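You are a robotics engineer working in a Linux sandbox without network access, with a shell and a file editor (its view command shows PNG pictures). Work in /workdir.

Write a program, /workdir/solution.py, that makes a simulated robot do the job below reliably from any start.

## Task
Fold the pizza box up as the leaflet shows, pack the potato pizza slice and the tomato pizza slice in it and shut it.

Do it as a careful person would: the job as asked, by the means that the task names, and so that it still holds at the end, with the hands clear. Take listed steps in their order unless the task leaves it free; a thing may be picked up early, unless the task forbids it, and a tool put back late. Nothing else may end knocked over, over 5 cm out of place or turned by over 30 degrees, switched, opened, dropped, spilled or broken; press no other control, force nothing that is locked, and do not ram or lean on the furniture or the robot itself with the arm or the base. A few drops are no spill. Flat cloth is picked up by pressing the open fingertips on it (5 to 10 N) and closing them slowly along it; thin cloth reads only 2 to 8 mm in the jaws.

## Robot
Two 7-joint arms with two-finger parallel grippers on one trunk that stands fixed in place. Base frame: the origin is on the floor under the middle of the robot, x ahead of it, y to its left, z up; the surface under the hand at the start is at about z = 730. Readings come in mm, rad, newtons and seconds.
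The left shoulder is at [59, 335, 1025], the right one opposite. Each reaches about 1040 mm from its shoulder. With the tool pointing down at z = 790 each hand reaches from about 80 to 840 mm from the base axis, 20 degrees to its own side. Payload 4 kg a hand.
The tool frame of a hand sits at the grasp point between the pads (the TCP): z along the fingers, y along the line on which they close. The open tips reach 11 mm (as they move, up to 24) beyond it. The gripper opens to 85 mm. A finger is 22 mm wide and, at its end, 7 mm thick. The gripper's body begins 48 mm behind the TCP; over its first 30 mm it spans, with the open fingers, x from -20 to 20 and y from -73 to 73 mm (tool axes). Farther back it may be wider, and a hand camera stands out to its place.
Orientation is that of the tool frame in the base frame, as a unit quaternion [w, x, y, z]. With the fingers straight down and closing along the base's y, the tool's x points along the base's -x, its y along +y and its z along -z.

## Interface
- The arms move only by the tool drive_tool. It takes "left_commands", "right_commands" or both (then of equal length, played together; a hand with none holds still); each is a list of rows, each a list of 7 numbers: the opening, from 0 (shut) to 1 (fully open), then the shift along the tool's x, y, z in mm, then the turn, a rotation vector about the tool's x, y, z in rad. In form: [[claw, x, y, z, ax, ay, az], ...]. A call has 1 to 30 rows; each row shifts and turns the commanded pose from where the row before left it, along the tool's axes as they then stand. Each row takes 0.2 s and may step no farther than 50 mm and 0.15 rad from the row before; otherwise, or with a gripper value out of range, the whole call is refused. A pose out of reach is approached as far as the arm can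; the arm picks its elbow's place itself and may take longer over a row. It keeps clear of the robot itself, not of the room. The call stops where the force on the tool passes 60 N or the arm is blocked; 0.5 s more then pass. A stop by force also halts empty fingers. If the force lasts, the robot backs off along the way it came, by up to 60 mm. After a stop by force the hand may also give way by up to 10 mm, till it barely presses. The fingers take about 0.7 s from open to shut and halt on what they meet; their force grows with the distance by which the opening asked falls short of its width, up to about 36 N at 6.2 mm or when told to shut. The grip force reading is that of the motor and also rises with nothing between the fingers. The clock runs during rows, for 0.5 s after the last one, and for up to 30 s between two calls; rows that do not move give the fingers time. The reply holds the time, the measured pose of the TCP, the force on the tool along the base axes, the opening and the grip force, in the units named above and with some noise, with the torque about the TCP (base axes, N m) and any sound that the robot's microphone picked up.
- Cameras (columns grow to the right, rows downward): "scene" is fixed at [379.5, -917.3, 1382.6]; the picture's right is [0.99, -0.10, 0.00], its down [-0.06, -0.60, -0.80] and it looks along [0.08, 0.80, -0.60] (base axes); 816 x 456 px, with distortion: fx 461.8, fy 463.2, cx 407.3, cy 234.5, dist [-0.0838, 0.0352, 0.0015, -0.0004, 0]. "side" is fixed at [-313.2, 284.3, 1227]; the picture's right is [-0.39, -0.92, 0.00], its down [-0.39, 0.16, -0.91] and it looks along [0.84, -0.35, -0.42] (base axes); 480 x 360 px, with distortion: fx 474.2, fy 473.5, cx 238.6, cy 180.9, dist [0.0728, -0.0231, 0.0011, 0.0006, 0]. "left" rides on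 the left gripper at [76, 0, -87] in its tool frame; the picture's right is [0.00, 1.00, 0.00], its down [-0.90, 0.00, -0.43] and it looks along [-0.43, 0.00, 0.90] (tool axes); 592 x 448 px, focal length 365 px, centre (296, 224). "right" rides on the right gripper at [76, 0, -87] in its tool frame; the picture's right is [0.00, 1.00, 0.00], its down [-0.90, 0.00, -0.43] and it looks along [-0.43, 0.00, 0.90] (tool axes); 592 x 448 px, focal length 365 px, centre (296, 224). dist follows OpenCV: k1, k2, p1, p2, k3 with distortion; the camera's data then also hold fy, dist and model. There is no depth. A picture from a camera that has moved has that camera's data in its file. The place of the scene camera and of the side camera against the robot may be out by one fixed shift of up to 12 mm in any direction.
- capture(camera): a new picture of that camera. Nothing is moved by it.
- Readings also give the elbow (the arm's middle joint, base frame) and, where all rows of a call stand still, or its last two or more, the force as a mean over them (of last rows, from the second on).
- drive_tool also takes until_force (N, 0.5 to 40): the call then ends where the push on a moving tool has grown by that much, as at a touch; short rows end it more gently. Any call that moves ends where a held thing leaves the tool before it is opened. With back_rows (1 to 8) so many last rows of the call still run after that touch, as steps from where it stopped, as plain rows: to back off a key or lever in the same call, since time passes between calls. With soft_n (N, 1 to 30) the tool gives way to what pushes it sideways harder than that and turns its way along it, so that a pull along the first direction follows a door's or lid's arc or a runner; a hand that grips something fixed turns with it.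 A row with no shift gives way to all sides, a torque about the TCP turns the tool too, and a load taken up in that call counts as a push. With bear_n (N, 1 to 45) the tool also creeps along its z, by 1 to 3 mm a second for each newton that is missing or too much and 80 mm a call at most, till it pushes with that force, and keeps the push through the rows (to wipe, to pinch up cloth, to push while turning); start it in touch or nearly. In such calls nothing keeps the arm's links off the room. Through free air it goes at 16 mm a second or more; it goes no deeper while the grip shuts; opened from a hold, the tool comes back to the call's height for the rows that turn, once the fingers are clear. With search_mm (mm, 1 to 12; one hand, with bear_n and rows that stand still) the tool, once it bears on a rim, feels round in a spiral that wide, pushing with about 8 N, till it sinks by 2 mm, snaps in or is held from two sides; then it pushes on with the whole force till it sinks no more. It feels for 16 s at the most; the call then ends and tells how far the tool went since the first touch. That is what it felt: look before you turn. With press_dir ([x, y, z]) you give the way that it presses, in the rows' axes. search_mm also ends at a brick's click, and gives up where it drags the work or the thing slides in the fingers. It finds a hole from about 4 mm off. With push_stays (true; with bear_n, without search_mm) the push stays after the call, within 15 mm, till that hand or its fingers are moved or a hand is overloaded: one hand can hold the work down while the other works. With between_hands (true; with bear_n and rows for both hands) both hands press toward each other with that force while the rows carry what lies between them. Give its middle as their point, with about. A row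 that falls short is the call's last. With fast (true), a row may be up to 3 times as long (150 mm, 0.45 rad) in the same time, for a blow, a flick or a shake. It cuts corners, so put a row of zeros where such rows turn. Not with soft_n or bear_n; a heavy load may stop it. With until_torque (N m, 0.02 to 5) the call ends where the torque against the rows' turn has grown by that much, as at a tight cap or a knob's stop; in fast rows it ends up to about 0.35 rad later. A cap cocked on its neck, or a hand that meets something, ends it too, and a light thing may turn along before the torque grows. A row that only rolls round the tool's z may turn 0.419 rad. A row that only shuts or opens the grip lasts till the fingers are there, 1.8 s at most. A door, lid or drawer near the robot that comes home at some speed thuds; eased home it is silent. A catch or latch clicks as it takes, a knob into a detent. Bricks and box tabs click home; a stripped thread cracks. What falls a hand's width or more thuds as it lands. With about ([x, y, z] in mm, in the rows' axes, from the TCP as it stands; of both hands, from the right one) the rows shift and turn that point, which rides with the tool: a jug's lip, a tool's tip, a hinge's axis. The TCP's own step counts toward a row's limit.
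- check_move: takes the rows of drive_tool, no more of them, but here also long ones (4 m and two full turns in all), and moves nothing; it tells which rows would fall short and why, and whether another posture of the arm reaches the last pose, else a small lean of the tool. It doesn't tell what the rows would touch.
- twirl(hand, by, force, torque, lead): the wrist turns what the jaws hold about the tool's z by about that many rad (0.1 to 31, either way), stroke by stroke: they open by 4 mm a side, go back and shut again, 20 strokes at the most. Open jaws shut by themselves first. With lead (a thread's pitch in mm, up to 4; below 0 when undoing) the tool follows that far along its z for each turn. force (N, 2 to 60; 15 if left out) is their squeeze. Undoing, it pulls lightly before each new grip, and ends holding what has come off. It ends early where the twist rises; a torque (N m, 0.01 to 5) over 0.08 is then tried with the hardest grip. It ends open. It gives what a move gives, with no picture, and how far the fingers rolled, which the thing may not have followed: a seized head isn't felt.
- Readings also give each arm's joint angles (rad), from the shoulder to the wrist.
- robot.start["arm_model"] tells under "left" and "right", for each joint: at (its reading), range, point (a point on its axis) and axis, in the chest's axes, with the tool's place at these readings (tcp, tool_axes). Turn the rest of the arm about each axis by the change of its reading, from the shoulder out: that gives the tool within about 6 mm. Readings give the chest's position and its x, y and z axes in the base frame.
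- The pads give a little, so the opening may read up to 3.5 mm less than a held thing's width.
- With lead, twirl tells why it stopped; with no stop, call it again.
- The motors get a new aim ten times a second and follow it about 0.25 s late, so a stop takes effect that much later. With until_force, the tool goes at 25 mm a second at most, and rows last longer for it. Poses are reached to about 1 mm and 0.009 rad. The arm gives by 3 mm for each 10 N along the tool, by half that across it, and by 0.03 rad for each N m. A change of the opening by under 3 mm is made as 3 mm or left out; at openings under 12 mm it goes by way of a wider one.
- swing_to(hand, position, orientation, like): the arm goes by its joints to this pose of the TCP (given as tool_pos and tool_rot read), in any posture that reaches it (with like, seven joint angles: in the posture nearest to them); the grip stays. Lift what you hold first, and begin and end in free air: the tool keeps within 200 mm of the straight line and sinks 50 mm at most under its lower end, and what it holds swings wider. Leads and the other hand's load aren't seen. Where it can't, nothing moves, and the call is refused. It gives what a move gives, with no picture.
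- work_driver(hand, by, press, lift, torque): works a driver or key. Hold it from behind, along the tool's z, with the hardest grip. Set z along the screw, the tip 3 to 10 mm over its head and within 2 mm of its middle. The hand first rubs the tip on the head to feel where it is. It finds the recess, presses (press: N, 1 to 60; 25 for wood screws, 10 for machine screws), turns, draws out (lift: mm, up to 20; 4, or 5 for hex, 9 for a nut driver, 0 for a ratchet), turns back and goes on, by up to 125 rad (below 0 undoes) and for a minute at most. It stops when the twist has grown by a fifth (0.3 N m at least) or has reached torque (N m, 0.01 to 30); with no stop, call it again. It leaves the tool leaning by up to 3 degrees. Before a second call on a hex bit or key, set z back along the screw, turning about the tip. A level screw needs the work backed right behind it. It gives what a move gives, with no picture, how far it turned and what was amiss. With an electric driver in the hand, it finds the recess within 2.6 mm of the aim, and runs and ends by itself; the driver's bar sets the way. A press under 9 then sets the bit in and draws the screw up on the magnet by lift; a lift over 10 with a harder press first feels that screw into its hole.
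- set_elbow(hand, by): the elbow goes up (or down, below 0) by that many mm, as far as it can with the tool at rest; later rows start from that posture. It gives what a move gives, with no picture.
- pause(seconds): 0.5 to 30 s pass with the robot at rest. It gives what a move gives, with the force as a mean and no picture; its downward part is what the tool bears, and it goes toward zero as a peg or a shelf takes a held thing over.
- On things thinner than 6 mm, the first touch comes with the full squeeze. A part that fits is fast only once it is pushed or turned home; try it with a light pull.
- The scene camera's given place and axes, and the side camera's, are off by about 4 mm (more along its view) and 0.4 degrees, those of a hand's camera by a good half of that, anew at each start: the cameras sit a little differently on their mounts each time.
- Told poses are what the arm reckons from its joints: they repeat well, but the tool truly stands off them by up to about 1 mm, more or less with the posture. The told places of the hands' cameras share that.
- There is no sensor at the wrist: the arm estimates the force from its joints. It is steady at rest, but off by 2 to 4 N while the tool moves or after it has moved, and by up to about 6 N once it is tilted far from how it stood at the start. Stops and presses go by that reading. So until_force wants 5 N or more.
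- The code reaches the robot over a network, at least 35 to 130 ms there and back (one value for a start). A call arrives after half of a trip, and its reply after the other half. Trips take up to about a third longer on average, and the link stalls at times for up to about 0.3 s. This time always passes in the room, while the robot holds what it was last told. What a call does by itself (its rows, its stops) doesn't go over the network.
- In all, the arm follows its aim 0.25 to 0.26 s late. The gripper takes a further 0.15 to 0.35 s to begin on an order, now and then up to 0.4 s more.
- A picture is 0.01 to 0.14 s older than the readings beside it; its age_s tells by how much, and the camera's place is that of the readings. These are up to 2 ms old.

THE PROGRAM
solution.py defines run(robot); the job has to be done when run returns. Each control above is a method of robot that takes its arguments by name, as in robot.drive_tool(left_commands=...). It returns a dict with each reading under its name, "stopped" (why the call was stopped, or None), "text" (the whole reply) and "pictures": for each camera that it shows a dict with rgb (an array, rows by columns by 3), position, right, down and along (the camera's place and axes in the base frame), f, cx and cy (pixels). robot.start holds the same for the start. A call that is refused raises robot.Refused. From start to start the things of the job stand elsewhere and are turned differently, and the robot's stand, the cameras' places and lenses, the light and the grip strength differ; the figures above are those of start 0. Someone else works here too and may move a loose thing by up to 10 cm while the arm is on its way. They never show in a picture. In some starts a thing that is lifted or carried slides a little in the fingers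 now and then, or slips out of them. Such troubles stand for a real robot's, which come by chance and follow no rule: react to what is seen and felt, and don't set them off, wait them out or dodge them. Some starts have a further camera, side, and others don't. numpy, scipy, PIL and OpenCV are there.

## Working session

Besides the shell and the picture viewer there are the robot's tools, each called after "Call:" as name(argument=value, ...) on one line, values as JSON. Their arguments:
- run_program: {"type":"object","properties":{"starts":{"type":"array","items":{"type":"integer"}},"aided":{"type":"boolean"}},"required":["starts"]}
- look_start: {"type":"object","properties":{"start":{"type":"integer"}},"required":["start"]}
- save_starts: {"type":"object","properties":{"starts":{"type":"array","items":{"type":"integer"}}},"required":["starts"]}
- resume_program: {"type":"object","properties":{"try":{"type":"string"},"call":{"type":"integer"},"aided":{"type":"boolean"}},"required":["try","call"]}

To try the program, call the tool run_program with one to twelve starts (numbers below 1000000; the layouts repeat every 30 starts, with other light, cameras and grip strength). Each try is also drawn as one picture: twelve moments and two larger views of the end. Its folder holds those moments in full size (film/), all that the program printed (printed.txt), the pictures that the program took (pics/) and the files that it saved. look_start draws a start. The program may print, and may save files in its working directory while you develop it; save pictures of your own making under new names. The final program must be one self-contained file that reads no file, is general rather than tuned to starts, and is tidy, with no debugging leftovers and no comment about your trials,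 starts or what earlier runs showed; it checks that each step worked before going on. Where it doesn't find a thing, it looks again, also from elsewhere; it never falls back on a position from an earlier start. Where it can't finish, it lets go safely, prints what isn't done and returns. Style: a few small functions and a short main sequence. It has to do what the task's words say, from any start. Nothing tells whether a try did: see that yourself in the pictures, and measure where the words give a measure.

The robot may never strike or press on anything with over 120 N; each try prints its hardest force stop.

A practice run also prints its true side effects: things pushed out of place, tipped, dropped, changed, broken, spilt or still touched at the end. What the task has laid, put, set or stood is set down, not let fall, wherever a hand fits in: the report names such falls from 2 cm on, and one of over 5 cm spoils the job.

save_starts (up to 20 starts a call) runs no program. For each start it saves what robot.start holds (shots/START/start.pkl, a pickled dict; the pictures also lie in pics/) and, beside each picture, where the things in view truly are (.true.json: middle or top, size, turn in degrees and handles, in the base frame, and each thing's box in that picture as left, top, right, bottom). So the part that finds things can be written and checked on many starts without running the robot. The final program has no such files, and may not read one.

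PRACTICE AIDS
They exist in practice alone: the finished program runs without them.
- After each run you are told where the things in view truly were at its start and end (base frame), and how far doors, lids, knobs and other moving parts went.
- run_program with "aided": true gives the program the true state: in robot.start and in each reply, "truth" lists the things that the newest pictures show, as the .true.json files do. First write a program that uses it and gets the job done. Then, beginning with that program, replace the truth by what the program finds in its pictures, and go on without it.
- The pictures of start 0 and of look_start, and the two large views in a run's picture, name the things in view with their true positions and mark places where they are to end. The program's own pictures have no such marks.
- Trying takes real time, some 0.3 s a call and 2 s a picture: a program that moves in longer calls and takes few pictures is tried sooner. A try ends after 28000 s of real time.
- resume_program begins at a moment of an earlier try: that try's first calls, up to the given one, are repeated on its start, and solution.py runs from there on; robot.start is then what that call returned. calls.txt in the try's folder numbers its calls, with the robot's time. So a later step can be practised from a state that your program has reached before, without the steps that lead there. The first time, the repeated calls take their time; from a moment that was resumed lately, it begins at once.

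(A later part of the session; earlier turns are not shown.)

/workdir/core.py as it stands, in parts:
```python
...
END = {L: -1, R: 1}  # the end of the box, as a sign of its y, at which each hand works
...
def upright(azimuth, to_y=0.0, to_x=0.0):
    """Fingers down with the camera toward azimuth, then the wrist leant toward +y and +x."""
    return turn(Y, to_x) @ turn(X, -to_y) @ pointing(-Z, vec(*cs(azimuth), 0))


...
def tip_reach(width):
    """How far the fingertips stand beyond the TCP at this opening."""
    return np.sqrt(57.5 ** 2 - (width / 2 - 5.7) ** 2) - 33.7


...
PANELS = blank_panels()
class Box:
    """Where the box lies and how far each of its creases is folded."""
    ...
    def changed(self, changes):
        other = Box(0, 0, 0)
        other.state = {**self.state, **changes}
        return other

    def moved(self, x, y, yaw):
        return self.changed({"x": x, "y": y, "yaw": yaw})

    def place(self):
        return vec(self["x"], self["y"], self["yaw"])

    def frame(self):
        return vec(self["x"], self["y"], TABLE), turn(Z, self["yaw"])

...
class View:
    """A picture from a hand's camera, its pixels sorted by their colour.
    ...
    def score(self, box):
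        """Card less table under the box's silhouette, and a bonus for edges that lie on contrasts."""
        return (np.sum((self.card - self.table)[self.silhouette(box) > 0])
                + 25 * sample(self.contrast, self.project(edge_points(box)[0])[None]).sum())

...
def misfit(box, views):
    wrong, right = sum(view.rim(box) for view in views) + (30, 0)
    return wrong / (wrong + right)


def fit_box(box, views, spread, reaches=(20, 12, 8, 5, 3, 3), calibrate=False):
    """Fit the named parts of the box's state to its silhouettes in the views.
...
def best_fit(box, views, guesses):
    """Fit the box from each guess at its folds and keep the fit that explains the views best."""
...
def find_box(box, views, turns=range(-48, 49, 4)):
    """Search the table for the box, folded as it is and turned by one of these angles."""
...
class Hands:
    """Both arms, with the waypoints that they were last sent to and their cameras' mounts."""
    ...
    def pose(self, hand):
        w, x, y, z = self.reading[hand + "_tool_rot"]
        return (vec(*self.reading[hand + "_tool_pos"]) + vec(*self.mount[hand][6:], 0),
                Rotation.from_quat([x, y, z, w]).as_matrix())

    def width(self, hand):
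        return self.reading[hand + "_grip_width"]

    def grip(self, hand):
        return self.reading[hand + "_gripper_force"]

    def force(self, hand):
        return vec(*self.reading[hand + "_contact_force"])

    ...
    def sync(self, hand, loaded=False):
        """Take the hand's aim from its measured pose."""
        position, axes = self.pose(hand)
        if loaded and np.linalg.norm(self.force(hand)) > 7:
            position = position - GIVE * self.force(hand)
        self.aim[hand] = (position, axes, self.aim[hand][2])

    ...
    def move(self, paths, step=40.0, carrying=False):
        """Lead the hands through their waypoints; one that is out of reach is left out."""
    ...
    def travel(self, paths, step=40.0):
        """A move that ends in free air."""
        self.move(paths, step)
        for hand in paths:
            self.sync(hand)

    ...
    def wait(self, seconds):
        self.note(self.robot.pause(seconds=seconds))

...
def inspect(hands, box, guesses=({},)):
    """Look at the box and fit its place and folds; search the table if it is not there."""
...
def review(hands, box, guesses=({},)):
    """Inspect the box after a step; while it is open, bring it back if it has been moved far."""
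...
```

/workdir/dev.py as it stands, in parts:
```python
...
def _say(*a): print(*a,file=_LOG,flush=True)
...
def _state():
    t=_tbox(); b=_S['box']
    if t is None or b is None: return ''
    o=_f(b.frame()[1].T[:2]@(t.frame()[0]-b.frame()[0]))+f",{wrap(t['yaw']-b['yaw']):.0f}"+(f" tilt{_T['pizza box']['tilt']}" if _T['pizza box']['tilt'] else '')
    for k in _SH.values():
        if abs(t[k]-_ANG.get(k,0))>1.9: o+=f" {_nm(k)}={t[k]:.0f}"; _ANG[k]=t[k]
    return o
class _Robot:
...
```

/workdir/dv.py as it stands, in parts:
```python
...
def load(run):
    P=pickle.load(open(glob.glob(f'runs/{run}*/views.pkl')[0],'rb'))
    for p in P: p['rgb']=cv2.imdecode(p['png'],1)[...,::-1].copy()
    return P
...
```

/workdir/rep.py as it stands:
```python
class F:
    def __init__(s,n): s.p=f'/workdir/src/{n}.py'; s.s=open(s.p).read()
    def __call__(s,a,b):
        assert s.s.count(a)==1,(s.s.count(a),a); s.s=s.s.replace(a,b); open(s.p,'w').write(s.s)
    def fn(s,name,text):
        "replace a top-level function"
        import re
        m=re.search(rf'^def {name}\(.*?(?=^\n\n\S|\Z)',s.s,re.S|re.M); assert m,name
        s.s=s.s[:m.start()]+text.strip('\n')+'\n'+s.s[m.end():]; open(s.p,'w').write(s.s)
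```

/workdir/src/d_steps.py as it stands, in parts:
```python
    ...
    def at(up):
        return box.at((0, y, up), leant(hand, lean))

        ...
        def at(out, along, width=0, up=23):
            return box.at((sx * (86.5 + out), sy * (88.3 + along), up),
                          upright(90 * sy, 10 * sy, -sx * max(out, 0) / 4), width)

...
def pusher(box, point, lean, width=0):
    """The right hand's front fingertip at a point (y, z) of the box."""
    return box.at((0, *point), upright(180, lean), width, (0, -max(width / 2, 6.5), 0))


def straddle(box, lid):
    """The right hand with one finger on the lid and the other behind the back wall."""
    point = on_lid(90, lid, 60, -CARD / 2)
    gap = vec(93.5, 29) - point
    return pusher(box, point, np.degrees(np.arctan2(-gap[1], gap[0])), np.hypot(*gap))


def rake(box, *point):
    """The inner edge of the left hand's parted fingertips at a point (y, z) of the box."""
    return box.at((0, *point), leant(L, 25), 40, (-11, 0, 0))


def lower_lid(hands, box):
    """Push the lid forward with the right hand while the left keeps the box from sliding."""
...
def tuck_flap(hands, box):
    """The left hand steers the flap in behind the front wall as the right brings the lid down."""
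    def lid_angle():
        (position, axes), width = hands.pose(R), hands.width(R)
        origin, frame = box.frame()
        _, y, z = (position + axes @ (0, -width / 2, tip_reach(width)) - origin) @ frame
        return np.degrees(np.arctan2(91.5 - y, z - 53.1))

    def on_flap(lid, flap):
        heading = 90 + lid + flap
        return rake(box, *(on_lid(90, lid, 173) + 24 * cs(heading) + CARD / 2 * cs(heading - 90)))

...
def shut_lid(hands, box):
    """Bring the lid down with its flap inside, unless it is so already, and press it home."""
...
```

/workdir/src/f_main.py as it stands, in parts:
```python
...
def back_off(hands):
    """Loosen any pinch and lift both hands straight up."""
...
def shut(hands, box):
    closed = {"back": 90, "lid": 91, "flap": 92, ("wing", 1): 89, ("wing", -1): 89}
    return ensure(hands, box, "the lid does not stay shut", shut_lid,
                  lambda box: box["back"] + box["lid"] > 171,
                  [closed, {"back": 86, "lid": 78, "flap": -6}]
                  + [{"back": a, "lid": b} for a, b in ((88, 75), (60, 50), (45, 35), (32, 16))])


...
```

```bash
cd /workdir && cat dv.py | head -20; cat > t34.py <<'E'
import json,glob
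from dv import *
def ld(n):
    d=json.load(open(f'runs/093_start150/pics/{n}.json')); d['rgb']=cv2.imread(f'runs/093_start150/pics/{n}.png')[...,::-1].copy(); return d
M={L:np.zeros(8),R:np.zeros(8)}
def V(names,ws=None): return [View(ld(n),M[n.split('_')[1]],w) for n,w in zip(names,ws or [0]*len(names))]
v=V('006_left 007_right 009_left 010_right 013_left 014_right 016_left 017_right'.split())
b=find_box(Box(0,0,0),v,range(0,360,4)); b=fit_box(b,v,{"x": 10, "y": 10, "yaw": 5},calibrate=True); print(b.place(),M)
v=V('049_left 050_right 052_left 053_right 056_left 057_right'.split())
b=find_box(b,v); b=fit_box(b,v,{"x": 10, "y": 10, "yaw": 5},calibrate=True); print(b.place(),M)
b=Box(423,-254,176).changed({"front": 90, "top": 85, "inner": 95, ("side", 1): 89, ("side", -1): 89,'back':30,'lid':15,'flap':59,('wing',1):87,('wing',-1):87,**{('ear',x,y):86 for x in (1,-1) for y in (1,-1)}})
for w in (60,70,85):
    v=V(['310_left','311_right'],[w,0])
    q=best_fit(find_box(b,v),v,[{}]); q=best_fit(q,v,[{}]); print(q.place(),misfit(q,v),{k:round(q[k]) for k in PANELS})
pickle.dump((M,q.state),open('s150.pkl','wb'))
v=V(['344_left','345_right'])
closed = {"back": 90, "lid": 91, "flap": 92, ("wing", 1): 89, ("wing", -1): 89}
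for g in [closed, {"back": 86, "lid": 78, "flap": -6}]+ [{"back": a, "lid": b} for a, b in ((88, 75), (60, 50))]:
    r=best_fit(q,v,[g]); print(r.place(),misfit(r,v),sum(x.score(r) for x in v),{k:round(r[k]) for k in ('back','lid','flap')})
E
python3 t34.py
```

```text
import pickle,glob,sys
from core import *
np.set_printoptions(suppress=True,precision=1,linewidth=200)
SH={'left side':('side',-1),'right side':('side',1),'left front ear':('ear',-1,-1),'right front ear':('ear',1,-1),'left back ear':('ear',-1,1),'right back ear':('ear',1,1),'front wall':'front','wall top':'top','inner wall':'inner','back wall':'back','lid':'lid','left lid wing':('wing',-1),'right lid wing':('wing',1),'lid flap':'flap'}
def load(run):
    P=pickle.load(open(glob.glob(f'runs/{run}*/views.pkl')[0],'rb'))
    for p in P: p['rgb']=cv2.imdecode(p['png'],1)[...,::-1].copy()
    return P
def view(p,mount=None): return View(p,p['mount'].copy() if mount is None else mount,p['width'])
def tbox(p):
    T=p['truth']; t=T['pizza box']; return Box(*t['centre'][:2],t['yaw']%360).changed({v:T['pizza box '+k]['now'] for k,v in SH.items() if 'pizza box '+k in T})
def draw(p,box=None,reach=3,v=None):
    v=v or view(p); im=p['rgb'][...,::-1].copy()
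    if box is not None:
        for o in box.outlines().values(): cv2.polylines(im,[np.round(v.project(o)*8).astype(np.int32)],True,(255,0,0),1,cv2.LINE_AA,3)
        for q in v.find_edges(box,reach)[2]: cv2.circle(im,tuple(np.round(q).astype(int).tolist()),2,(0,0,255),-1)
    return im
def sheet(ims,cols,scale=1,name='v/m.png'):
    h=max(i.shape[0] for i in ims); w=max(i.shape[1] for i in ims); W=np.zeros((h*((len(ims)+cols-1)//cols),w*cols,3),np.uint8)
    for k,i in enumerate(ims): W[k//cols*h:k//cols*h+i.shape[0],k%cols*w:k%cols*w+i.shape[1]]=i if i.ndim==3 else i[...,None]
[ 398.3 -178.7  211.3] {'left': array([-0.5,  0.6,  1.9,  0. , -0.1,  0. ,  0.2, -0.1]), 'right': array([-0.7, -1.3,  8.2, -0.1, -0.2, -0.3, -0.2,  0. ])}
[ 427.4 -272.   179.7] {'left': array([-1. , -0.1,  3.8, -0. , -0. ,  0. ,  0.3, -0.3]), 'right': array([-0.8, -0.9,  8.3, -0.1, -0.2, -0.2, -0.3,  0.3])}
[ 417.2 -249.1  176.9] 0.0033818058843422386 {'floor': 0, 'front': 90, 'top': 85, 'inner': 95, 'back': 29, 'lid': 15, 'flap': 59, ('side', 1): 89, ('wing', 1): 88, ('ear', 1, 1): 86, ('ear', 1, -1): 85, ('side', -1): 90, ('wing', -1): 90, ('ear', -1, 1): 86, ('ear', -1, -1): 86}
[ 417.2 -249.1  176.9] 0.0033821871476888386 {'floor': 0, 'front': 90, 'top': 85, 'inner': 95, 'back': 29, 'lid': 15, 'flap': 59, ('side', 1): 89, ('wing', 1): 88, ('ear', 1, 1): 86, ('ear', 1, -1): 85, ('side', -1): 90, ('wing', -1): 90, ('ear', -1, 1): 86, ('ear', -1, -1): 86}
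[ 417.2 -249.1  176.9] 0.0029114906832298135 {'floor': 0, 'front': 90, 'top': 85, 'inner': 95, 'back': 29, 'lid': 15, 'flap': 59, ('side', 1): 89, ('wing', 1): 88, ('ear', 1, 1): 86, ('ear', 1, -1): 85, ('side', -1): 90, ('wing', -1): 90, ('ear', -1, 1): 86, ('ear', -1, -1): 86}
[ 422.6 -245.3  176.9] 0.09836875926841325 44274.242 {'back': 94, 'lid': 91, 'flap': 92}
[ 422.5 -245.4  177.2] 0.005919925221997196 46674.227 {'back': 87, 'lid': 80, 'flap': -6}
[ 422.4 -245.4  177.1] 0.004607587160190447 46745.08 {'back': 89, 'lid': 78, 'flap': 59}
[ 422.6 -245.6  176.9] 0.13054027822711098 42517.17 {'back': 70, 'lid': 54, 'flap': 59}
```

```bash
cd /workdir && cat > x15.py <<'E'

def run(robot):
    robot=_Robot(robot)
    try:
        H=Hands(robot); H.mount,st=_pk.load(open('/workdir/s150.pkl','rb'))
        for h in END: H.sync(h)
        H.aim[L]=(*H.aim[L][:2],85.0 if H.width(L)>80 else H.width(L))
        b=Box(0,0,0).changed(st); _S['box']=b; _S['free']=0
        _say('widths',H.width(L),H.width(R),_state())
        try: shut_lid(H,b)
        except Blocked as e: _say('BLOCKED',e); back_off(H)
        b=inspect(H,b,[{"back": 90, "lid": 91, "flap": 92},{"back": 88, "lid": 75}])
    except Exception: _say(_tb.format_exc()); raise
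E
./build x15.py
```

```text
1402 core.py
```

Call:
resume_program(try="093_start150", call=272, aided=true)

```text
start 150: the program ran to its end; ended at 605 s after 24 calls; force stops 0; side effects: none; picture: runs/094_start150/film.png
truly, at the start (base frame, mm): pizza box middle [398.0, -179.0, 731.0], turned -149.0 degrees; potato pizza slice middle [396.0, 178.0, 754.0], turned -45.0 degrees; pizza box inside top [399.0, -180.0, 733.0], turned -149.0 degrees; tomato pizza slice middle [457.0, 112.0, 754.0], turned -50.0 degrees; small serving board middle [427.0, 145.0, 736.0], turned -47.0 degrees; pizza box left lid wing middle [605.0, -324.0, 731.0], turned to 0.0 degrees (shut 90.0, open 0.0); pizza box lid middle [517.0, -374.0, 731.0], turned to 0.0 degrees (shut 90.0, open 0.0); pizza box leaflet middle [751.0, -258.0, 863.0], turned -73.0 degrees; pizza box back wall middle [459.0, -278.0, 731.0], turned to -0.0 degrees (shut 90.0, open 0.0); pizza box left back ear middle [554.0, -220.0, 731.0], turned to 0.0 degrees (shut 90.0, open 0.0); pizza box lid flap middle [572.0, -465.0, 731.0], turned to 0.0 degrees (shut 90.0, open 0.0); pizza box right lid wing middle [432.0, -429.0, 731.0], turned to 0.0 degrees (shut 90.0, open 0.0); pizza box right back ear middle [363.0, -336.0, 731.0], turned to 0.0 degrees (shut 90.0, open 0.0); pizza box left side middle [494.0, -121.0, 731.0], turned to 0.0 degrees (shut 90.0, open 0.0); pizza box right side middle [303.0, -237.0, 731.0], turned to 0.0 degrees (shut 90.0, open 0.0); pizza box left front ear middle [432.0, -20.0, 731.0], turned to -0.0 degrees (shut 90.0, open 0.0)
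truly, at the end (base frame, mm): pizza box middle [416.0, -249.0, 731.0], turned 177.0 degrees; potato pizza slice middle [382.0, -251.0, 745.0], turned -4.0 degrees; pizza box inside top [416.0, -251.0, 733.0], turned 177.0 degrees; tomato pizza slice middle [452.0, -257.0, 745.0], turned -3.0 degrees; pizza box wall top middle [421.0, -161.0, 782.0], turned to 87.4 degrees (shut 90.0, open 0.0); pizza box front wall middle [421.0, -157.0, 757.0], turned to 89.5 degrees (shut 90.0, open 0.0); pizza box inner wall middle [420.0, -164.0, 757.0], turned to 93.1 degrees (shut 90.0, open 0.0); pizza box lid flap middle [420.0, -168.0, 755.0], turned to 83.8 degrees (shut 90.0, open 0.0); pizza box left front ear middle [478.0, -164.0, 757.0], turned to 89.6 degrees (shut 90.0, open 0.0); pizza box right front ear middle [363.0, -157.0, 757.0], turned to 89.6 degrees (shut 90.0, open 0.0); pizza box lid middle [415.0, -256.0, 778.0], turned to 94.4 degrees (shut 90.0, open 0.0); pizza box left lid wing middle [498.0, -258.0, 759.0], turned to 87.9 degrees (shut 90.0, open 0.0); pizza box right lid wing middle [333.0, -249.0, 759.0], turned to 87.9 degrees (shut 90.0, open 0.0); pizza box left side middle [502.0, -254.0, 757.0], turned to 89.6 degrees (shut 90.0, open 0.0); pizza box right side middle [329.0, -244.0, 757.0], turned to 89.6 degrees (shut 90.0, open 0.0); pizza box back wall middle [411.0, -341.0, 757.0], turned to 87.6 degrees (shut 90.0, open 0.0)
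truly, parts that move: pizza box left lid wing turns from 90 (shut) to 0 (open) degrees: 0 at the start, 0 to 146.8 on the way, 87.9 at the end; pizza box lid turns from 90 (shut) to 0 (open) degrees: 0 at the start, -0.2 to 94.4 on the way, 94.4 at the end; pizza box back wall turns from 90 (shut) to 0 (open) degrees: -0 at the start, -1.1 to 90.5 on the way, 87.6 at the end; pizza box left back ear turns from 90 (shut) to 0 (open) degrees: 0 at the start, -17.6 to 161.9 on the way, 89.5 at the end; pizza box lid flap turns from 90 (shut) to 0 (open) degrees: 0 at the start, -37.6 to 107.9 on the way, 83.8 at the end; pizza box right lid wing turns from 90 (shut) to 0 (open) degrees: 0 at the start, 0 to 146.6 on the way, 87.9 at the end; pizza box right back ear turns from 90 (shut) to 0 (open) degrees: 0 at the start, -14.4 to 162.2 on the way, 89.5 at the end; pizza box left side turns from 90 (shut) to 0 (open) degrees: 0 at the start, 0 to 143 on the way, 89.6 at the end
```

```bash
cd /workdir; cat runs/094_start150/log.txt; sed -n 273,300p runs/094_start150/calls.txt | tr '\n' ' '
```

```text
widths 68.0 0.0 1,-1,0 s-=89 s+=89 e--=90 e+-=90 e-+=86 e++=90 front=89 top=89 inner=90 back=28 w-=87 flap=58
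[567] lower_lid:4 L(-1,-116,37) w40.0 R(0,277,111) | 1,-1,0 lid=15 w+=87
[568] lower_lid:7 L(1,-103,37) w40.0 R(1,263,126) | 1,1,0
[576] lower_lid:9 R(-1,46,79) | 1,0,0 e-+=90 back=90 lid=61
[579] lower_lid:12 R(-1,68,57) w76.9 | 1,0,0 lid=58
[580] lower_lid:14 R(-1,66,54) w74.0 | 1,0,0 lid=65
[582] tuck_flap:12 L(-0,-138,141) w40.0 | 1,0,0
[584] tuck_flap:13 L(0,-81,96) w40.0 | 1,0,0 back=86 lid=71 flap=96
[585] tuck_flap:16 L(0,-82,88) w40.0 R(-1,66,53) w74.0 | 1,0,0 lid=74
[586] tuck_flap:16 L(0,-83,81) w40.0 R(-1,65,52) w74.0 | 1,1,0 lid=76
[587] tuck_flap:16 L(0,-85,73) w40.0 R(-1,65,50) w72.0 | 1,1,0 lid=78
   ! stopped in row 1 (right hand): the held thing left the tool
[590] tuck_flap:16 L(0,-87,64) w40.0 R(-1,65,48) w70.7 | 0,1,0 lid=81
[590] tuck_flap:16 L(0,-88,56) w40.0 R(-0,64,47) w70.4 | 1,1,0 lid=83
[592] tuck_flap:16 L(0,-89,54) e(0,-2,-2) F(3,-5,2) w40.0 R(-0,64,46) w68.8 | 1,1,0
[592] tuck_flap:16 L(0,-89,54) e(0,-2,-2) F(2,-6,2) w40.0 R(-1,64,45) e(-1,1,3) F(0,3,5) w68.4 | 1,1,0 lid=87 flap=92
[594] tuck_flap:17 L(0,-134,110) w40.0 | 1,0,0 back=87
[596] shut_lid:5 L(-1,-65,76) w40.0 | 1,0,0
[598] shut_lid:6 L(0,-65,52) w40.0 | 1,0,0 top=87 inner=93 lid=94 flap=85
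[600] shut_lid:8 R(-0,85,134) w80.5 | 1,0,0
[602] shut_lid:9 L(0,-65,125) w40.0 | 1,0,0
[605] go_to_vie:10 L(-0,-110,200) R(-0,201,370) | 1,0,0
== inspect call 24 pic 2 real 1421 at 417,-250,177 mis 0.005 err 1,-0,-0 :: front=91/90 top=85/87 inner=95/93 back=94/88 lid=91/94 flap=92/84 s+=89/90 w+=88/88 e++=86/90 e+-=85/90 s-=91/90 w-=90/88 e-+=86/90 e--=87/90 j7 -2.2 -1.3
273 566.7 s drive_tool 274 567.7 s drive_tool 275 574.3 s drive_tool 276 575.6 s drive_tool 277 578.9 s drive_tool 278 580.2 s drive_tool 279 581.5 s drive_tool 280 584.5 s drive_tool 281 585.3 s drive_tool 282 586.0 s drive_tool 283 587.3 s drive_tool 284 588.8 s drive_tool 285 589.6 s drive_tool 286 590.4 s drive_tool 287 591.6 s drive_tool 288 592.4 s drive_tool 289 594.5 s drive_tool 290 595.9 s drive_tool 291 598.3 s drive_tool 292 600.2 s drive_tool 293 602.2 s drive_tool 294 605.2 s drive_tool 295 605.3 s capture 296 605.5 s capture 
```

```bash
cd /workdir && cat > mk15.sh <<'E'
#!/bin/bash
cat > x15.py <<F

def run(robot):
    robot=_Robot(robot)
    try:
        H=Hands(robot); H.mount,st=_pk.load(open('/workdir/s150.pkl','rb'))
        for h in END: H.sync(h)
        H.aim[L]=(*H.aim[L][:2],68.0)
        b=Box(0,0,0).changed(st); p=b.at(($1,$2,0),upright(0))[0]; b=b.moved(p[0],p[1],b['yaw']); _S['box']=b; _S['free']=0
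        $3
        shut(H,b)
    except Exception: _say(_tb.format_exc()); raise
F
./build x15.py
E
chmod +x mk15.sh; ./mk15.sh 0 3.5
```

```text
1402 core.py
```

Call:
resume_program(try="093_start150", call=272, aided=true)

```text
start 150: the program ran to its end; ended at 605 s after 24 calls; force stops 0; side effects: none; picture: runs/095_start150/film.png
truly, at the start (base frame, mm): pizza box middle [398.0, -179.0, 731.0], turned -149.0 degrees; potato pizza slice middle [396.0, 178.0, 754.0], turned -45.0 degrees; pizza box inside top [399.0, -180.0, 733.0], turned -149.0 degrees; tomato pizza slice middle [457.0, 112.0, 754.0], turned -50.0 degrees; small serving board middle [427.0, 145.0, 736.0], turned -47.0 degrees; pizza box left lid wing middle [605.0, -324.0, 731.0], turned to 0.0 degrees (shut 90.0, open 0.0); pizza box lid middle [517.0, -374.0, 731.0], turned to 0.0 degrees (shut 90.0, open 0.0); pizza box leaflet middle [751.0, -258.0, 863.0], turned -73.0 degrees; pizza box back wall middle [459.0, -278.0, 731.0], turned to -0.0 degrees (shut 90.0, open 0.0); pizza box left back ear middle [554.0, -220.0, 731.0], turned to 0.0 degrees (shut 90.0, open 0.0); pizza box lid flap middle [572.0, -465.0, 731.0], turned to 0.0 degrees (shut 90.0, open 0.0); pizza box right lid wing middle [432.0, -429.0, 731.0], turned to 0.0 degrees (shut 90.0, open 0.0); pizza box right back ear middle [363.0, -336.0, 731.0], turned to 0.0 degrees (shut 90.0, open 0.0); pizza box left side middle [494.0, -121.0, 731.0], turned to 0.0 degrees (shut 90.0, open 0.0); pizza box right side middle [303.0, -237.0, 731.0], turned to 0.0 degrees (shut 90.0, open 0.0); pizza box left front ear middle [432.0, -20.0, 731.0], turned to -0.0 degrees (shut 90.0, open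 0.0)
truly, at the end (base frame, mm): pizza box wall top middle [421.0, -165.0, 782.0], turned to 87.0 degrees (shut 90.0, open 0.0); pizza box front wall middle [421.0, -161.0, 757.0], turned to 89.5 degrees (shut 90.0, open 0.0); pizza box inner wall middle [421.0, -168.0, 757.0], turned to 93.5 degrees (shut 90.0, open 0.0); pizza box lid flap middle [420.0, -172.0, 755.0], turned to 83.8 degrees (shut 90.0, open 0.0); pizza box lid middle [416.0, -260.0, 779.0], turned to 94.4 degrees (shut 90.0, open 0.0); pizza box left lid wing middle [498.0, -262.0, 759.0], turned to 87.9 degrees (shut 90.0, open 0.0); pizza box left side middle [503.0, -258.0, 757.0], turned to 89.6 degrees (shut 90.0, open 0.0); pizza box right lid wing middle [333.0, -253.0, 759.0], turned to 87.9 degrees (shut 90.0, open 0.0); pizza box right side middle [329.0, -248.0, 757.0], turned to 89.6 degrees (shut 90.0, open 0.0); pizza box back wall middle [411.0, -345.0, 757.0], turned to 87.6 degrees (shut 90.0, open 0.0); small serving board middle [427.0, 145.0, 736.0], turned -47.0 degrees; pizza box leaflet middle [751.0, -258.0, 863.0], turned -73.0 degrees
truly, parts that move: pizza box left lid wing turns from 90 (shut) to 0 (open) degrees: 0 at the start, 0 to 87.9 on the way, 87.9 at the end; pizza box lid turns from 90 (shut) to 0 (open) degrees: 0 at the start, 0 to 94.4 on the way, 94.4 at the end; pizza box back wall turns from 90 (shut) to 0 (open) degrees: -0 at the start, -0 to 90.5 on the way, 87.6 at the end; pizza box left back ear turns from 90 (shut) to 0 (open) degrees: 0 at the start, 0 to 90 on the way, 89.5 at the end; pizza box lid flap turns from 90 (shut) to 0 (open) degrees: 0 at the start, 0 to 97.6 on the way, 83.8 at the end; pizza box right lid wing turns from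 90 (shut) to 0 (open) degrees: 0 at the start, 0 to 87.9 on the way, 87.9 at the end; pizza box right back ear turns from 90 (shut) to 0 (open) degrees: 0 at the start, 0 to 90 on the way, 89.5 at the end; pizza box left side turns from 90 (shut) to 0 (open) degrees: 0 at the start, 0 to 89.6 on the way, 89.6 at the end
```

```bash
cd /workdir; cat runs/095_start150/log.txt | cut -c1-200
```

```text
[567] lower_lid:4 L(0,-115,38) w40.0 R(0,277,109) | 1,-4,0 s-=89 s+=89 e--=90 e-+=86 e++=90 front=89 top=89 inner=90 back=28 lid=15 w-=87 w+=87 flap=58
[568] lower_lid:7 L(0,-103,37) w40.0 R(1,263,127) | 2,-0,0
[576] lower_lid:9 R(1,45,80) | 2,-0,0 e-+=90 back=90 lid=59
[579] lower_lid:12 R(1,68,57) w76.3 | 2,-0,0
[580] lower_lid:14 R(1,66,54) w73.6 | 2,-0,0 lid=64
[582] tuck_flap:12 L(-0,-138,140) w40.0 | 2,-0,0
[584] tuck_flap:13 L(-0,-80,98) w40.0 | 2,-0,0 back=85 lid=70 flap=97
[585] tuck_flap:16 L(-0,-82,91) w40.0 R(1,66,54) w73.6 | 2,-0,0 lid=73
[586] tuck_flap:16 L(-1,-84,83) w40.0 R(0,65,52) w73.6 | 2,-0,0 lid=75
[587] tuck_flap:16 L(-1,-86,74) w40.0 R(1,65,51) e(1,1,2) F(1,1,2) w71.3 | 2,-0,0 lid=78
[588] tuck_flap:16 L(-0,-87,66) w40.0 R(1,64,49) e(1,1,2) F(1,2,2) w70.7 | 2,-0,0 lid=80
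[589] tuck_flap:16 L(-0,-87,57) w40.0 R(1,64,48) w70.7 | 2,1,0 lid=83
[590] tuck_flap:16 L(0,-88,55) w40.0 R(1,64,47) e(1,1,2) F(1,2,5) w68.8 | 2,2,0 lid=85 flap=93
[591] tuck_flap:16 L(-0,-89,55) w40.0 R(1,64,46) e(0,1,3) F(1,2,6) w68.4 | 2,2,0 flap=91
   ! stopped in row 3 (right hand): the held thing left the tool
[594] tuck_flap:17 L(-0,-135,111) w40.0 | 1,0,0 back=87 lid=89
[595] shut_lid:5 L(0,-64,76) w40.0 | 1,0,0
[598] shut_lid:6 L(-0,-65,52) w40.0 | 1,0,0 top=87 inner=92 lid=94 flap=85
[600] shut_lid:8 R(-0,86,133) w80.8 | 1,0,0
[602] shut_lid:9 L(1,-65,125) w40.0 | 1,0,0
[605] go_to_vie:10 L(-1,-110,200) R(1,201,371) | 1,0,0
== inspect call 24 pic 2 real 93 at 417,-254,177 mis 0.005 err 1,-1,-0 :: front=91/90 top=85/87 inner=95/94 back=94/88 lid=91/94 flap=92/84 s+=89/90 w+=89/88 e++=86/90 e+-=86/0 s-=90/90 w-=89/88 e-+=8
```

```bash
cd /workdir && ./mk15.sh 0 -4
```

```text
1402 core.py
```

Call:
resume_program(try="093_start150", call=272, aided=true)

```text
start 150: the program ran to its end; ended at 605 s after 24 calls; force stops 0; side effects: none; picture: runs/096_start150/film.png
truly, at the start (base frame, mm): pizza box middle [398.0, -179.0, 731.0], turned -149.0 degrees; potato pizza slice middle [396.0, 178.0, 754.0], turned -45.0 degrees; pizza box inside top [399.0, -180.0, 733.0], turned -149.0 degrees; tomato pizza slice middle [457.0, 112.0, 754.0], turned -50.0 degrees; small serving board middle [427.0, 145.0, 736.0], turned -47.0 degrees; pizza box left lid wing middle [605.0, -324.0, 731.0], turned to 0.0 degrees (shut 90.0, open 0.0); pizza box lid middle [517.0, -374.0, 731.0], turned to 0.0 degrees (shut 90.0, open 0.0); pizza box leaflet middle [751.0, -258.0, 863.0], turned -73.0 degrees; pizza box back wall middle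 [459.0, -278.0, 731.0], turned to -0.0 degrees (shut 90.0, open 0.0); pizza box left back ear middle [554.0, -220.0, 731.0], turned to 0.0 degrees (shut 90.0, open 0.0); pizza box lid flap middle [572.0, -465.0, 731.0], turned to 0.0 degrees (shut 90.0, open 0.0); pizza box right lid wing middle [432.0, -429.0, 731.0], turned to 0.0 degrees (shut 90.0, open 0.0); pizza box right back ear middle [363.0, -336.0, 731.0], turned to 0.0 degrees (shut 90.0, open 0.0); pizza box left side middle [494.0, -121.0, 731.0], turned to 0.0 degrees (shut 90.0, open 0.0); pizza box right side middle [303.0, -237.0, 731.0], turned to 0.0 degrees (shut 90.0, open 0.0); pizza box left front ear middle [432.0, -20.0, 731.0], turned to -0.0 degrees (shut 90.0, open 0.0)
truly, at the end (base frame, mm): pizza box wall top middle [422.0, -157.0, 782.0], turned to 87.5 degrees (shut 90.0, open 0.0); pizza box front wall middle [422.0, -154.0, 757.0], turned to 89.4 degrees (shut 90.0, open 0.0); pizza box inner wall middle [422.0, -161.0, 757.0], turned to 92.1 degrees (shut 90.0, open 0.0); pizza box lid flap middle [422.0, -165.0, 754.0], turned to 84.7 degrees (shut 90.0, open 0.0); pizza box lid middle [417.0, -253.0, 778.0], turned to 94.6 degrees (shut 90.0, open 0.0); pizza box left lid wing middle [499.0, -255.0, 759.0], turned to 87.9 degrees (shut 90.0, open 0.0); pizza box right lid wing middle [334.0, -246.0, 759.0], turned to 87.9 degrees (shut 90.0, open 0.0); pizza box left side middle [504.0, -250.0, 757.0], turned to 89.6 degrees (shut 90.0, open 0.0); pizza box right side middle [331.0, -241.0, 757.0], turned to 89.6 degrees (shut 90.0, open 0.0); pizza box back wall middle [412.0, -338.0, 757.0], turned to 87.6 degrees (shut 90.0, open 0.0); small serving board middle [427.0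, 145.0, 736.0], turned -47.0 degrees; pizza box leaflet middle [751.0, -258.0, 863.0], turned -73.0 degrees
truly, parts that move: pizza box left lid wing turns from 90 (shut) to 0 (open) degrees: 0 at the start, 0 to 87.9 on the way, 87.9 at the end; pizza box lid turns from 90 (shut) to 0 (open) degrees: 0 at the start, 0 to 94.6 on the way, 94.6 at the end; pizza box back wall turns from 90 (shut) to 0 (open) degrees: -0 at the start, -0 to 90.5 on the way, 87.6 at the end; pizza box left back ear turns from 90 (shut) to 0 (open) degrees: 0 at the start, 0 to 90 on the way, 89.6 at the end; pizza box lid flap turns from 90 (shut) to 0 (open) degrees: 0 at the start, 0 to 96.9 on the way, 84.7 at the end; pizza box right lid wing turns from 90 (shut) to 0 (open) degrees: 0 at the start, 0 to 87.9 on the way, 87.9 at the end; pizza box right back ear turns from 90 (shut) to 0 (open) degrees: 0 at the start, 0 to 90 on the way, 89.6 at the end; pizza box left side turns from 90 (shut) to 0 (open) degrees: 0 at the start, 0 to 89.6 on the way, 89.6 at the end
```

```bash
cd /workdir; cat runs/096_start150/log.txt | cut -c1-200
```

```text
[567] lower_lid:4 L(0,-115,37) w40.0 R(0,277,109) | 1,3,0 s-=89 s+=89 e--=90 e-+=86 e++=90 front=89 top=89 inner=90 back=28 lid=15 w-=87 w+=87 flap=58
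[568] lower_lid:7 L(0,-103,37) w40.0 R(1,263,127) | 1,3,0
[576] lower_lid:9 R(1,46,80) | 1,3,0 e-+=90 back=90 lid=61
[579] lower_lid:12 R(0,68,58) w76.9 | 0,-0,0 lid=57
[580] lower_lid:14 R(0,66,54) w73.6 | 0,-0,0 lid=64
[582] tuck_flap:12 L(0,-138,141) w40.0 | 0,-0,0
[584] tuck_flap:13 L(0,-81,97) w40.0 | 0,-0,0 back=85 lid=70 flap=95
[585] tuck_flap:16 L(-0,-82,90) w40.0 R(0,66,54) e(0,1,2) F(1,2,4) w74.0 | 0,-0,0 lid=72 flap=97
[586] tuck_flap:16 L(-0,-84,83) w40.0 R(0,66,52) e(0,2,2) F(1,2,2) w74.0 | 0,-0,0 lid=75
[587] tuck_flap:16 L(-0,-86,76) w40.0 R(0,65,51) e(0,1,2) F(1,2,3) w71.3 | 0,-0,0 lid=77
[588] tuck_flap:16 L(-0,-87,66) w40.0 R(-0,64,49) w71.3 | 0,1,0 lid=80
[589] tuck_flap:16 L(-0,-87,56) w40.0 R(0,65,47) e(0,2,2) F(0,1,1) w69.1 | 0,2,0 lid=83 flap=94
[590] tuck_flap:16 L(-0,-88,55) w40.0 R(-0,65,47) e(-0,2,3) F(0,1,3) w68.8 | 0,2,0
   ! stopped in row 1 (right hand): the held thing left the tool
[592] tuck_flap:16 L(0,-88,56) w40.0 R(0,64,44) w68.4 | 0,2,0 back=87 lid=89 flap=90
[594] tuck_flap:17 L(-0,-135,110) w40.0 | 0,1,0
[596] shut_lid:5 L(-0,-64,76) w40.0 | 0,1,0
[598] shut_lid:6 L(0,-64,52) w40.0 | 0,1,0 lid=94 flap=85
[600] shut_lid:8 R(0,86,133) w79.6 | 0,1,0 inner=92
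[602] shut_lid:9 L(0,-65,126) w40.0 | 0,1,0
[605] go_to_vie:10 L(-0,-110,200) R(-0,201,370) | 0,1,0
== inspect call 24 pic 2 real 82 at 418,-246,177 mis 0.005 err 1,0,-0 :: front=92/89 top=85/88 inner=95/92 back=94/88 lid=91/95 flap=92/85 s+=90/90 w+=89/88 e++=86/90 e+-=86/0 s-=90/90 w-=89/88 e-+=86
```

```bash
cd /workdir && cp src/d_steps.py d_steps_v4.py && python3 - <<'E'
from rep import F
f=F('d_steps')
f('''    hands.move({L: [on_flap(lid_angle(), flap) for flap in np.linspace(box["flap"] - 15, 108, 6)]}, 8)
    for aim in range(69, 97, 3):
        if lid_angle() < 82:
''','''    hands.move({L: [on_flap(min(lid_angle(), 76), flap)
                    for flap in np.linspace(box["flap"] - 15, 108, 6)]}, 8)
    for aim in range(69, 97, 3):
        if lid_angle() < min(aim, 82):
''')
f.fn('shut_lid','''
def shut_lid(hands, box):
    """Bring the lid down, from open or from ajar, with its flap inside, and press it home."""
    above = [pusher(box, (32, 75), 25, 80), pusher(box, (50, 150), 25, 80)]
    if box["lid"] < 68:
        lower_lid(hands, box)
    else:
        hands.travel({R: [box.at((0, 150, 280), upright(135), 80), *above[::-1]]}, 25)
        hands.move({R: [straddle(box, box["back"] + box["lid"] - 92)]}, 5)
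    tuck_flap(hands, box)
    hands.travel({L: [rake(box, -55, 125), rake(box, -55, 80)]})
    hands.move({L: [rake(box, -55, 55)]}, 3)
    hands.travel({R: above}, 15)
    hands.travel({L: [rake(box, -55, 66), rake(box, -55, 130)]}, 12)
''')
E
cat > x16.py <<'E'

def run(robot):
    robot=_Robot(robot)
    try:
        H=Hands(robot); H.mount,st=_pk.load(open('/workdir/s150.pkl','rb'))
        for h in END: H.sync(h,loaded=True)
        b=Box(0,0,0).changed(st); _S['box']=b; _S['free']=0
        H.wait(0.5)
        c,B=b.frame()
        for h in END:
            p,A=H.pose(h); _say(h,_f(B.T@(p+A[:,2]*tip_reach(H.width(h))-c)),'F',_f(B.T@H.force(h)),'w',H.width(h),'g',H.grip(h),'z',np.round(B.T@A[:,2],2))
        _say(_state()); _say({k:v.get('now') for k,v in _T.items()})
        for cam in ('scene',L,R): robot._r.capture(camera=cam)
        H.aim[L]=(*H.aim[L][:2],40)
        try:
            H.travel({L: [rake(b, -125, 64), rake(b, -125, 115)]}, 15)
            H.travel({L: [rake(b, -55, 125), rake(b, -55, 80)]})
            H.move({L: [rake(b, -55, 55)]}, 3)
        except Blocked as e: _say('BLOCKED',e)
        back_off(H)
        closed = {"back": 90, "lid": 91, "flap": 92, ("wing", 1): 89, ("wing", -1): 89}
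        b=review(H,b,[closed, {"back": 86, "lid": 78, "flap": -6}]+ [{"back": a, "lid": c} for a, c in ((88, 75), (60, 50), (45, 35), (32, 16))])
        shut(H,b)
    except Exception: _say(_tb.format_exc()); raise
E
./build x16.py
```

```text
1406 core.py
```

Call:
resume_program(try="093_start150", call=292, aided=true)

```text
start 150: the program ran to its end; ended at 667 s after 35 calls; force stops 1, the hardest at 62 N; side effects: none; picture: runs/097_start150/film.png
truly, at the start (base frame, mm): pizza box middle [398.0, -179.0, 731.0], turned -149.0 degrees; potato pizza slice middle [396.0, 178.0, 754.0], turned -45.0 degrees; pizza box inside top [399.0, -180.0, 733.0], turned -149.0 degrees; tomato pizza slice middle [457.0, 112.0, 754.0], turned -50.0 degrees; small serving board middle [427.0, 145.0, 736.0], turned -47.0 degrees; pizza box left lid wing middle [605.0, -324.0, 731.0], turned to 0.0 degrees (shut 90.0, open 0.0); pizza box lid middle [517.0, -374.0, 731.0], turned to 0.0 degrees (shut 90.0, open 0.0); pizza box leaflet middle [751.0, -258.0, 863.0], turned -73.0 degrees; pizza box back wall middle [459.0, -278.0, 731.0], turned to -0.0 degrees (shut 90.0, open 0.0); pizza box left back ear middle [554.0, -220.0, 731.0], turned to 0.0 degrees (shut 90.0, open 0.0); pizza box lid flap middle [572.0, -465.0, 731.0], turned to 0.0 degrees (shut 90.0, open 0.0); pizza box right lid wing middle [432.0, -429.0, 731.0], turned to 0.0 degrees (shut 90.0, open 0.0); pizza box right back ear middle [363.0, -336.0, 731.0], turned to 0.0 degrees (shut 90.0, open 0.0); pizza box left side middle [494.0, -121.0, 731.0], turned to 0.0 degrees (shut 90.0, open 0.0); pizza box right side middle [303.0, -237.0, 731.0], turned to 0.0 degrees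 (shut 90.0, open 0.0); pizza box left front ear middle [432.0, -20.0, 731.0], turned to -0.0 degrees (shut 90.0, open 0.0)
truly, at the end (base frame, mm): pizza box wall top middle [422.0, -156.0, 781.0], turned to 91.4 degrees (shut 90.0, open 0.0); pizza box front wall middle [422.0, -152.0, 757.0], turned to 89.4 degrees (shut 90.0, open 0.0); pizza box inner wall middle [422.0, -159.0, 757.0], turned to 88.2 degrees (shut 90.0, open 0.0); pizza box lid flap middle [422.0, -164.0, 754.0], turned to 84.7 degrees (shut 90.0, open 0.0); pizza box lid middle [418.0, -251.0, 778.0], turned to 94.6 degrees (shut 90.0, open 0.0); pizza box left lid wing middle [501.0, -252.0, 759.0], turned to 87.9 degrees (shut 90.0, open 0.0); pizza box right lid wing middle [336.0, -246.0, 759.0], turned to 87.9 degrees (shut 90.0, open 0.0); pizza box left side middle [505.0, -247.0, 757.0], turned to 89.7 degrees (shut 90.0, open 0.0); pizza box right side middle [332.0, -241.0, 757.0], turned to 89.7 degrees (shut 90.0, open 0.0); pizza box back wall middle [415.0, -337.0, 757.0], turned to 87.6 degrees (shut 90.0, open 0.0); small serving board middle [427.0, 145.0, 736.0], turned -47.0 degrees; pizza box leaflet middle [751.0, -258.0, 863.0], turned -73.0 degrees
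truly, parts that move: pizza box left lid wing turns from 90 (shut) to 0 (open) degrees: 0 at the start, 0 to 87.9 on the way, 87.9 at the end; pizza box lid turns from 90 (shut) to 0 (open) degrees: 0 at the start, 0 to 94.6 on the way, 94.6 at the end; pizza box back wall turns from 90 (shut) to 0 (open) degrees: -0 at the start, -0 to 90.5 on the way, 87.6 at the end; pizza box left back ear turns from 90 (shut) to 0 (open) degrees: 0 at the start, 0 to 90 on the way, 89.4 at the end; pizza box lid flap turns from 90 (shut) to 0 (open) degrees: 0 at the start, 0 to 98.4 on the way, 84.7 at the end; pizza box right lid wing turns from 90 (shut) to 0 (open) degrees: 0 at the start, 0 to 87.9 on the way, 87.9 at the end; pizza box right back ear turns from 90 (shut) to 0 (open) degrees: 0 at the start, 0 to 90 on the way, 89.3 at the end; pizza box left side turns from 90 (shut) to 0 (open) degrees: 0 at the start, 0 to 89.7 on the way, 89.7 at the end
```

```bash
cd /workdir; cat runs/097_start150/log.txt | cut -c1-600
```

```text
left -1,-65,95 F 9,-11,31 w 40.9 g 8.3 z [-0.    0.44 -0.9 ]
right -3,64,56 F 3,4,39 w 69.1 g 25.0 z [-0.01 -0.31 -0.95]
-1,1,0 s-=90 e--=90 e-+=89 e++=89 front=89 top=95 inner=86 back=86 lid=81 w-=88 w+=88 flap=89
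{'pizza box': None, 'potato pizza slice': None, 'pizza box inside': None, 'tomato pizza slice': None, 'pizza box lid flap': 89.3, 'pizza box back wall': 86.1, 'pizza box lid': 80.7, 'pizza box wall top': 94.9, 'pizza box left back ear': 89.3, 'pizza box right back ear': 89.3, 'pizza box inner wall': 85.6, 'pizza box front wall': 89.4, 'pizza box left lid wing': 87.7, 'pizza box left front ear': 89.6, 'pizza box right lid wing': 87.7, 'pizza box left side': 89.6}
   ! stopped in row 4 (left hand): the held thing left the tool
[614] run:14 L(1,-135,111) w38.9 | -1,-4,0 s+=90
   ! stopped in row 4 (right hand): the held thing left the tool
   ! stopped in row 1 (right hand): the held thing left the tool
   ! stopped in row 1 (right hand): the held thing left the tool
[622] run:15 L(-3,-59,95) e(-3,5,19) F(3,-1,28) w40.3 g6.2 | -2,-4,1
   ! stopped in row 1 (right hand): the held thing left the tool
   ! stopped in row 16 (left hand): the force on the tool passed its limit at 62 N (the readings are from after the stop)
[627] run:16 L(-4,-57,96) e(1,-1,4) F(2,-3,7) w39.2 | -2,-5,1
BLOCKED stopped in row 16 (left hand): the force on the tool passed its limit at 62 N (the readings are from after the stop); the commanded pose is now the measured one
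[629] back_off:8 L(-4,-57,172) w39.6 | -2,-5,1
[631] back_off:8 R(-6,61,175) w70.0 | -2,-5,1
[634] go_to_vie:10 L(-0,-110,200) R(-1,201,370) | -2,-5,1
== inspect call 14 pic 2 real 144 at 420,-245,178 mis 0.006 err 1,-1,0 :: front=92/89 top=85/94 inner=95/86 back=88/86 lid=80/80 flap=-6/89 s+=90/90 w+=88/88 e++=87/89 e+-=86/0 s-=91/90 w-=90/88 e-+=86/89 e--=87/90 j7 -2.2 -1.3
[639] shut_lid:6 R(1,68,57) w80.8 | 1,-1,0
[641] shut_lid:7 R(-0,65,50) w71.6 | 1,-1,0
[643] tuck_flap:12 L(0,-139,140) w40.0 | 1,-1,0
[647] tuck_flap:13 L(-0,-87,72) w40.0 | 1,2,0
[648] tuck_flap:17 L(-1,-87,65) e(-1,-1,2) F(3,-5,6) w40.0 R(-1,66,50) e(-0,2,1) F(-0,1,-1) w72.4 | 1,2,0
   ! stopped in row 1 (right hand): the held thing left the tool
[651] tuck_flap:17 L(-0,-87,63) w40.0 R(-1,65,48) w70.0 | 1,1,0 flap=95
[651] tuck_flap:17 L(-0,-88,56) w40.0 R(-1,63,47) w69.7 | 1,1,0 back=88 flap=98
[653] tuck_flap:17 L(-0,-89,55) w40.0 R(-1,64,46) w68.8 | 1,1,0 lid=85 flap=94
   ! stopped in row 3 (right hand): the held thing left the tool
[656] tuck_flap:18 L(-0,-135,111) w40.0 | 1,-1,0 flap=91
[658] shut_lid:9 L(-0,-65,75) w40.0 | 1,-1,0
[660] shut_lid:10 L(0,-65,51) w40.0 | 1,-1,0 top=91 lid=95 flap=85
[662] shut_lid:11 R(-0,86,133) w79.9 | 1,-1,0
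[664] shut_lid:12 L(0,-66,125) w40.0 | 1,-1,0
[667] go_to_vie:10 L(0,-110,200) R(1,199,370) | 1,-1,0
== inspect call 32 pic 4 real 203 at 420,-245,179 mis 0.005 err 1,-1,-1 inner=88 :: front=91/89 top=85/91 inner=95/88 back=85/88 lid=90/95 flap=-16/85 s+=90/90 w+=88/88 e++=87/89 e+-=87/0 s-=90/90 w-=90/88 e-+=86/89 e--=87/90 j7 -2.3 -1.3
```

```bash
cd /workdir && cat > x17.py <<'E'

def run(robot):
    robot=_Robot(robot)
    try:
        H=Hands(robot); H.mount,st=_pk.load(open('/workdir/s150.pkl','rb'))
        for h in END: H.sync(h,loaded=True)
        b=Box(0,0,0).changed(st); _S['box']=b; _S['free']=0
        _say([l for l in robot.start['text'].split('\n') if not l.startswith(('clock','left_','right_','chest'))])
        H.wait(0.5)
        c,B=b.frame()
        for h in END:
            p,A=H.pose(h); _say(h,_f(B.T@(p+A[:,2]*tip_reach(H.width(h))-c)),'F',_f(B.T@H.force(h)),'w',H.width(h),'g',H.grip(h),'z',np.round(B.T@A[:,2],2))
        (position, axes), width = H.pose(R), H.width(R)
        _, y, z = (position + axes @ (0, -width / 2, tip_reach(width)) - c) @ B
        _say('lid_angle',np.degrees(np.arctan2(91.5 - y, z - 53.1)))
        _say(_state())
    except Exception: _say(_tb.format_exc()); raise
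E
./build x17.py
```

```text
1406 core.py
```

Call:
resume_program(try="093_start150", call=287, aided=true)

```text
start 150: the program ran to its end; ended at 601 s after 1 calls; force stops 0; side effects: pizza box back is still touched; pizza box lid is still touched; pizza box flap is still touched; picture: runs/098_start150/film.png
truly, at the start (base frame, mm): pizza box middle [398.0, -179.0, 731.0], turned -149.0 degrees; potato pizza slice middle [396.0, 178.0, 754.0], turned -45.0 degrees; pizza box inside top [399.0, -180.0, 733.0], turned -149.0 degrees; tomato pizza slice middle [457.0, 112.0, 754.0], turned -50.0 degrees; small serving board middle [427.0, 145.0, 736.0], turned -47.0 degrees; pizza box left lid wing middle [605.0, -324.0, 731.0], turned to 0.0 degrees (shut 90.0, open 0.0); pizza box lid middle [517.0, -374.0, 731.0], turned to 0.0 degrees (shut 90.0, open 0.0); pizza box leaflet middle [751.0, -258.0, 863.0], turned -73.0 degrees; pizza box back wall middle [459.0, -278.0, 731.0], turned to -0.0 degrees (shut 90.0, open 0.0); pizza box left back ear middle [554.0, -220.0, 731.0], turned to 0.0 degrees (shut 90.0, open 0.0); pizza box lid flap middle [572.0, -465.0, 731.0], turned to 0.0 degrees (shut 90.0, open 0.0); pizza box right lid wing middle [432.0, -429.0, 731.0], turned to 0.0 degrees (shut 90.0, open 0.0); pizza box right back ear middle [363.0, -336.0, 731.0], turned to 0.0 degrees (shut 90.0, open 0.0); pizza box left side middle [494.0, -121.0, 731.0], turned to 0.0 degrees (shut 90.0, open 0.0); pizza box right side middle [303.0, -237.0, 731.0], turned to 0.0 degrees (shut 90.0, open 0.0); pizza box left front ear middle [432.0, -20.0, 731.0], turned to -0.0 degrees (shut 90.0, open 0.0)
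truly, at the end (base frame, mm): pizza box middle [417.0, -250.0, 731.0], turned 177.0 degrees; potato pizza slice middle [384.0, -252.0, 745.0], turned -4.0 degrees; pizza box inside top [417.0, -252.0, 733.0], turned 177.0 degrees; tomato pizza slice middle [454.0, -258.0, 745.0], turned -3.0 degrees; pizza box lid flap middle [422.0, -172.0, 802.0], turned to 90.7 degrees (shut 90.0, open 0.0); pizza box wall top middle [422.0, -162.0, 782.0], turned to 88.8 degrees (shut 90.0, open 0.0); pizza box back wall middle [412.0, -343.0, 756.0], turned to 86.2 degrees (shut 90.0, open 0.0); pizza box lid middle [417.0, -261.0, 802.0], turned to 80.3 degrees (shut 90.0, open 0.0); pizza box left back ear middle [471.0, -342.0, 757.0], turned to 89.3 degrees (shut 90.0, open 0.0); pizza box right back ear middle [354.0, -335.0, 757.0], turned to 89.3 degrees (shut 90.0, open 0.0); pizza box left front ear middle [480.0, -165.0, 757.0], turned to 90.2 degrees (shut 90.0, open 0.0); pizza box left lid wing middle [500.0, -258.0, 783.0], turned to 87.5 degrees (shut 90.0, open 0.0); pizza box right lid wing middle [334.0, -248.0, 783.0], turned to 87.5 degrees (shut 90.0, open 0.0); pizza box left side middle [504.0, -255.0, 757.0], turned to 89.1 degrees (shut 90.0, open 0.0); pizza box right side middle [330.0, -245.0, 757.0], turned to 89.1 degrees (shut 90.0, open 0.0); small serving board middle [427.0, 145.0, 736.0], turned -47.0 degrees
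truly, parts that move: pizza box left lid wing turns from 90 (shut) to 0 (open) degrees: 0 at the start, 0 to 87.5 on the way, 87.5 at the end; pizza box lid turns from 90 (shut) to 0 (open) degrees: 0 at the start, 0 to 80.3 on the way, 80.3 at the end; pizza box back wall turns from 90 (shut) to 0 (open) degrees: -0 at the start, -0 to 90.5 on the way, 86.2 at the end; pizza box left back ear turns from 90 (shut) to 0 (open) degrees: 0 at the start, 0 to 90 on the way, 89.3 at the end; pizza box lid flap turns from 90 (shut) to 0 (open) degrees: 0 at the start, 0 to 96.9 on the way, 90.7 at the end; pizza box right lid wing turns from 90 (shut) to 0 (open) degrees: 0 at the start, 0 to 87.5 on the way, 87.5 at the end; pizza box right back ear turns from 90 (shut) to 0 (open) degrees: 0 at the start, 0 to 90 on the way, 89.3 at the end; pizza box left side turns from 90 (shut) to 0 (open) degrees: 0 at the start, 0 to 89.1 on the way, 89.1 at the end
```

```bash
cd /workdir; cat runs/098_start150/log.txt | cut -c1-600
```

```text
["left joints allow a turn about the tool's z of: [6.283, -1.745]", "right joints allow a turn about the tool's z of: [4.363, -4.014]"]
left -1,-90,58 F 2,-6,7 w 40.0 g 1.3 z [-0.    0.42 -0.91]
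right -2,64,53 F 1,2,23 w 70.0 g 10.8 z [-0.01 -0.43 -0.9 ]
lid_angle 76.12242073890704
0,1,0 s-=89 e--=90 e-+=89 e++=89 front=90 top=89 inner=90 back=86 lid=80 w-=88 w+=88 flap=91
```

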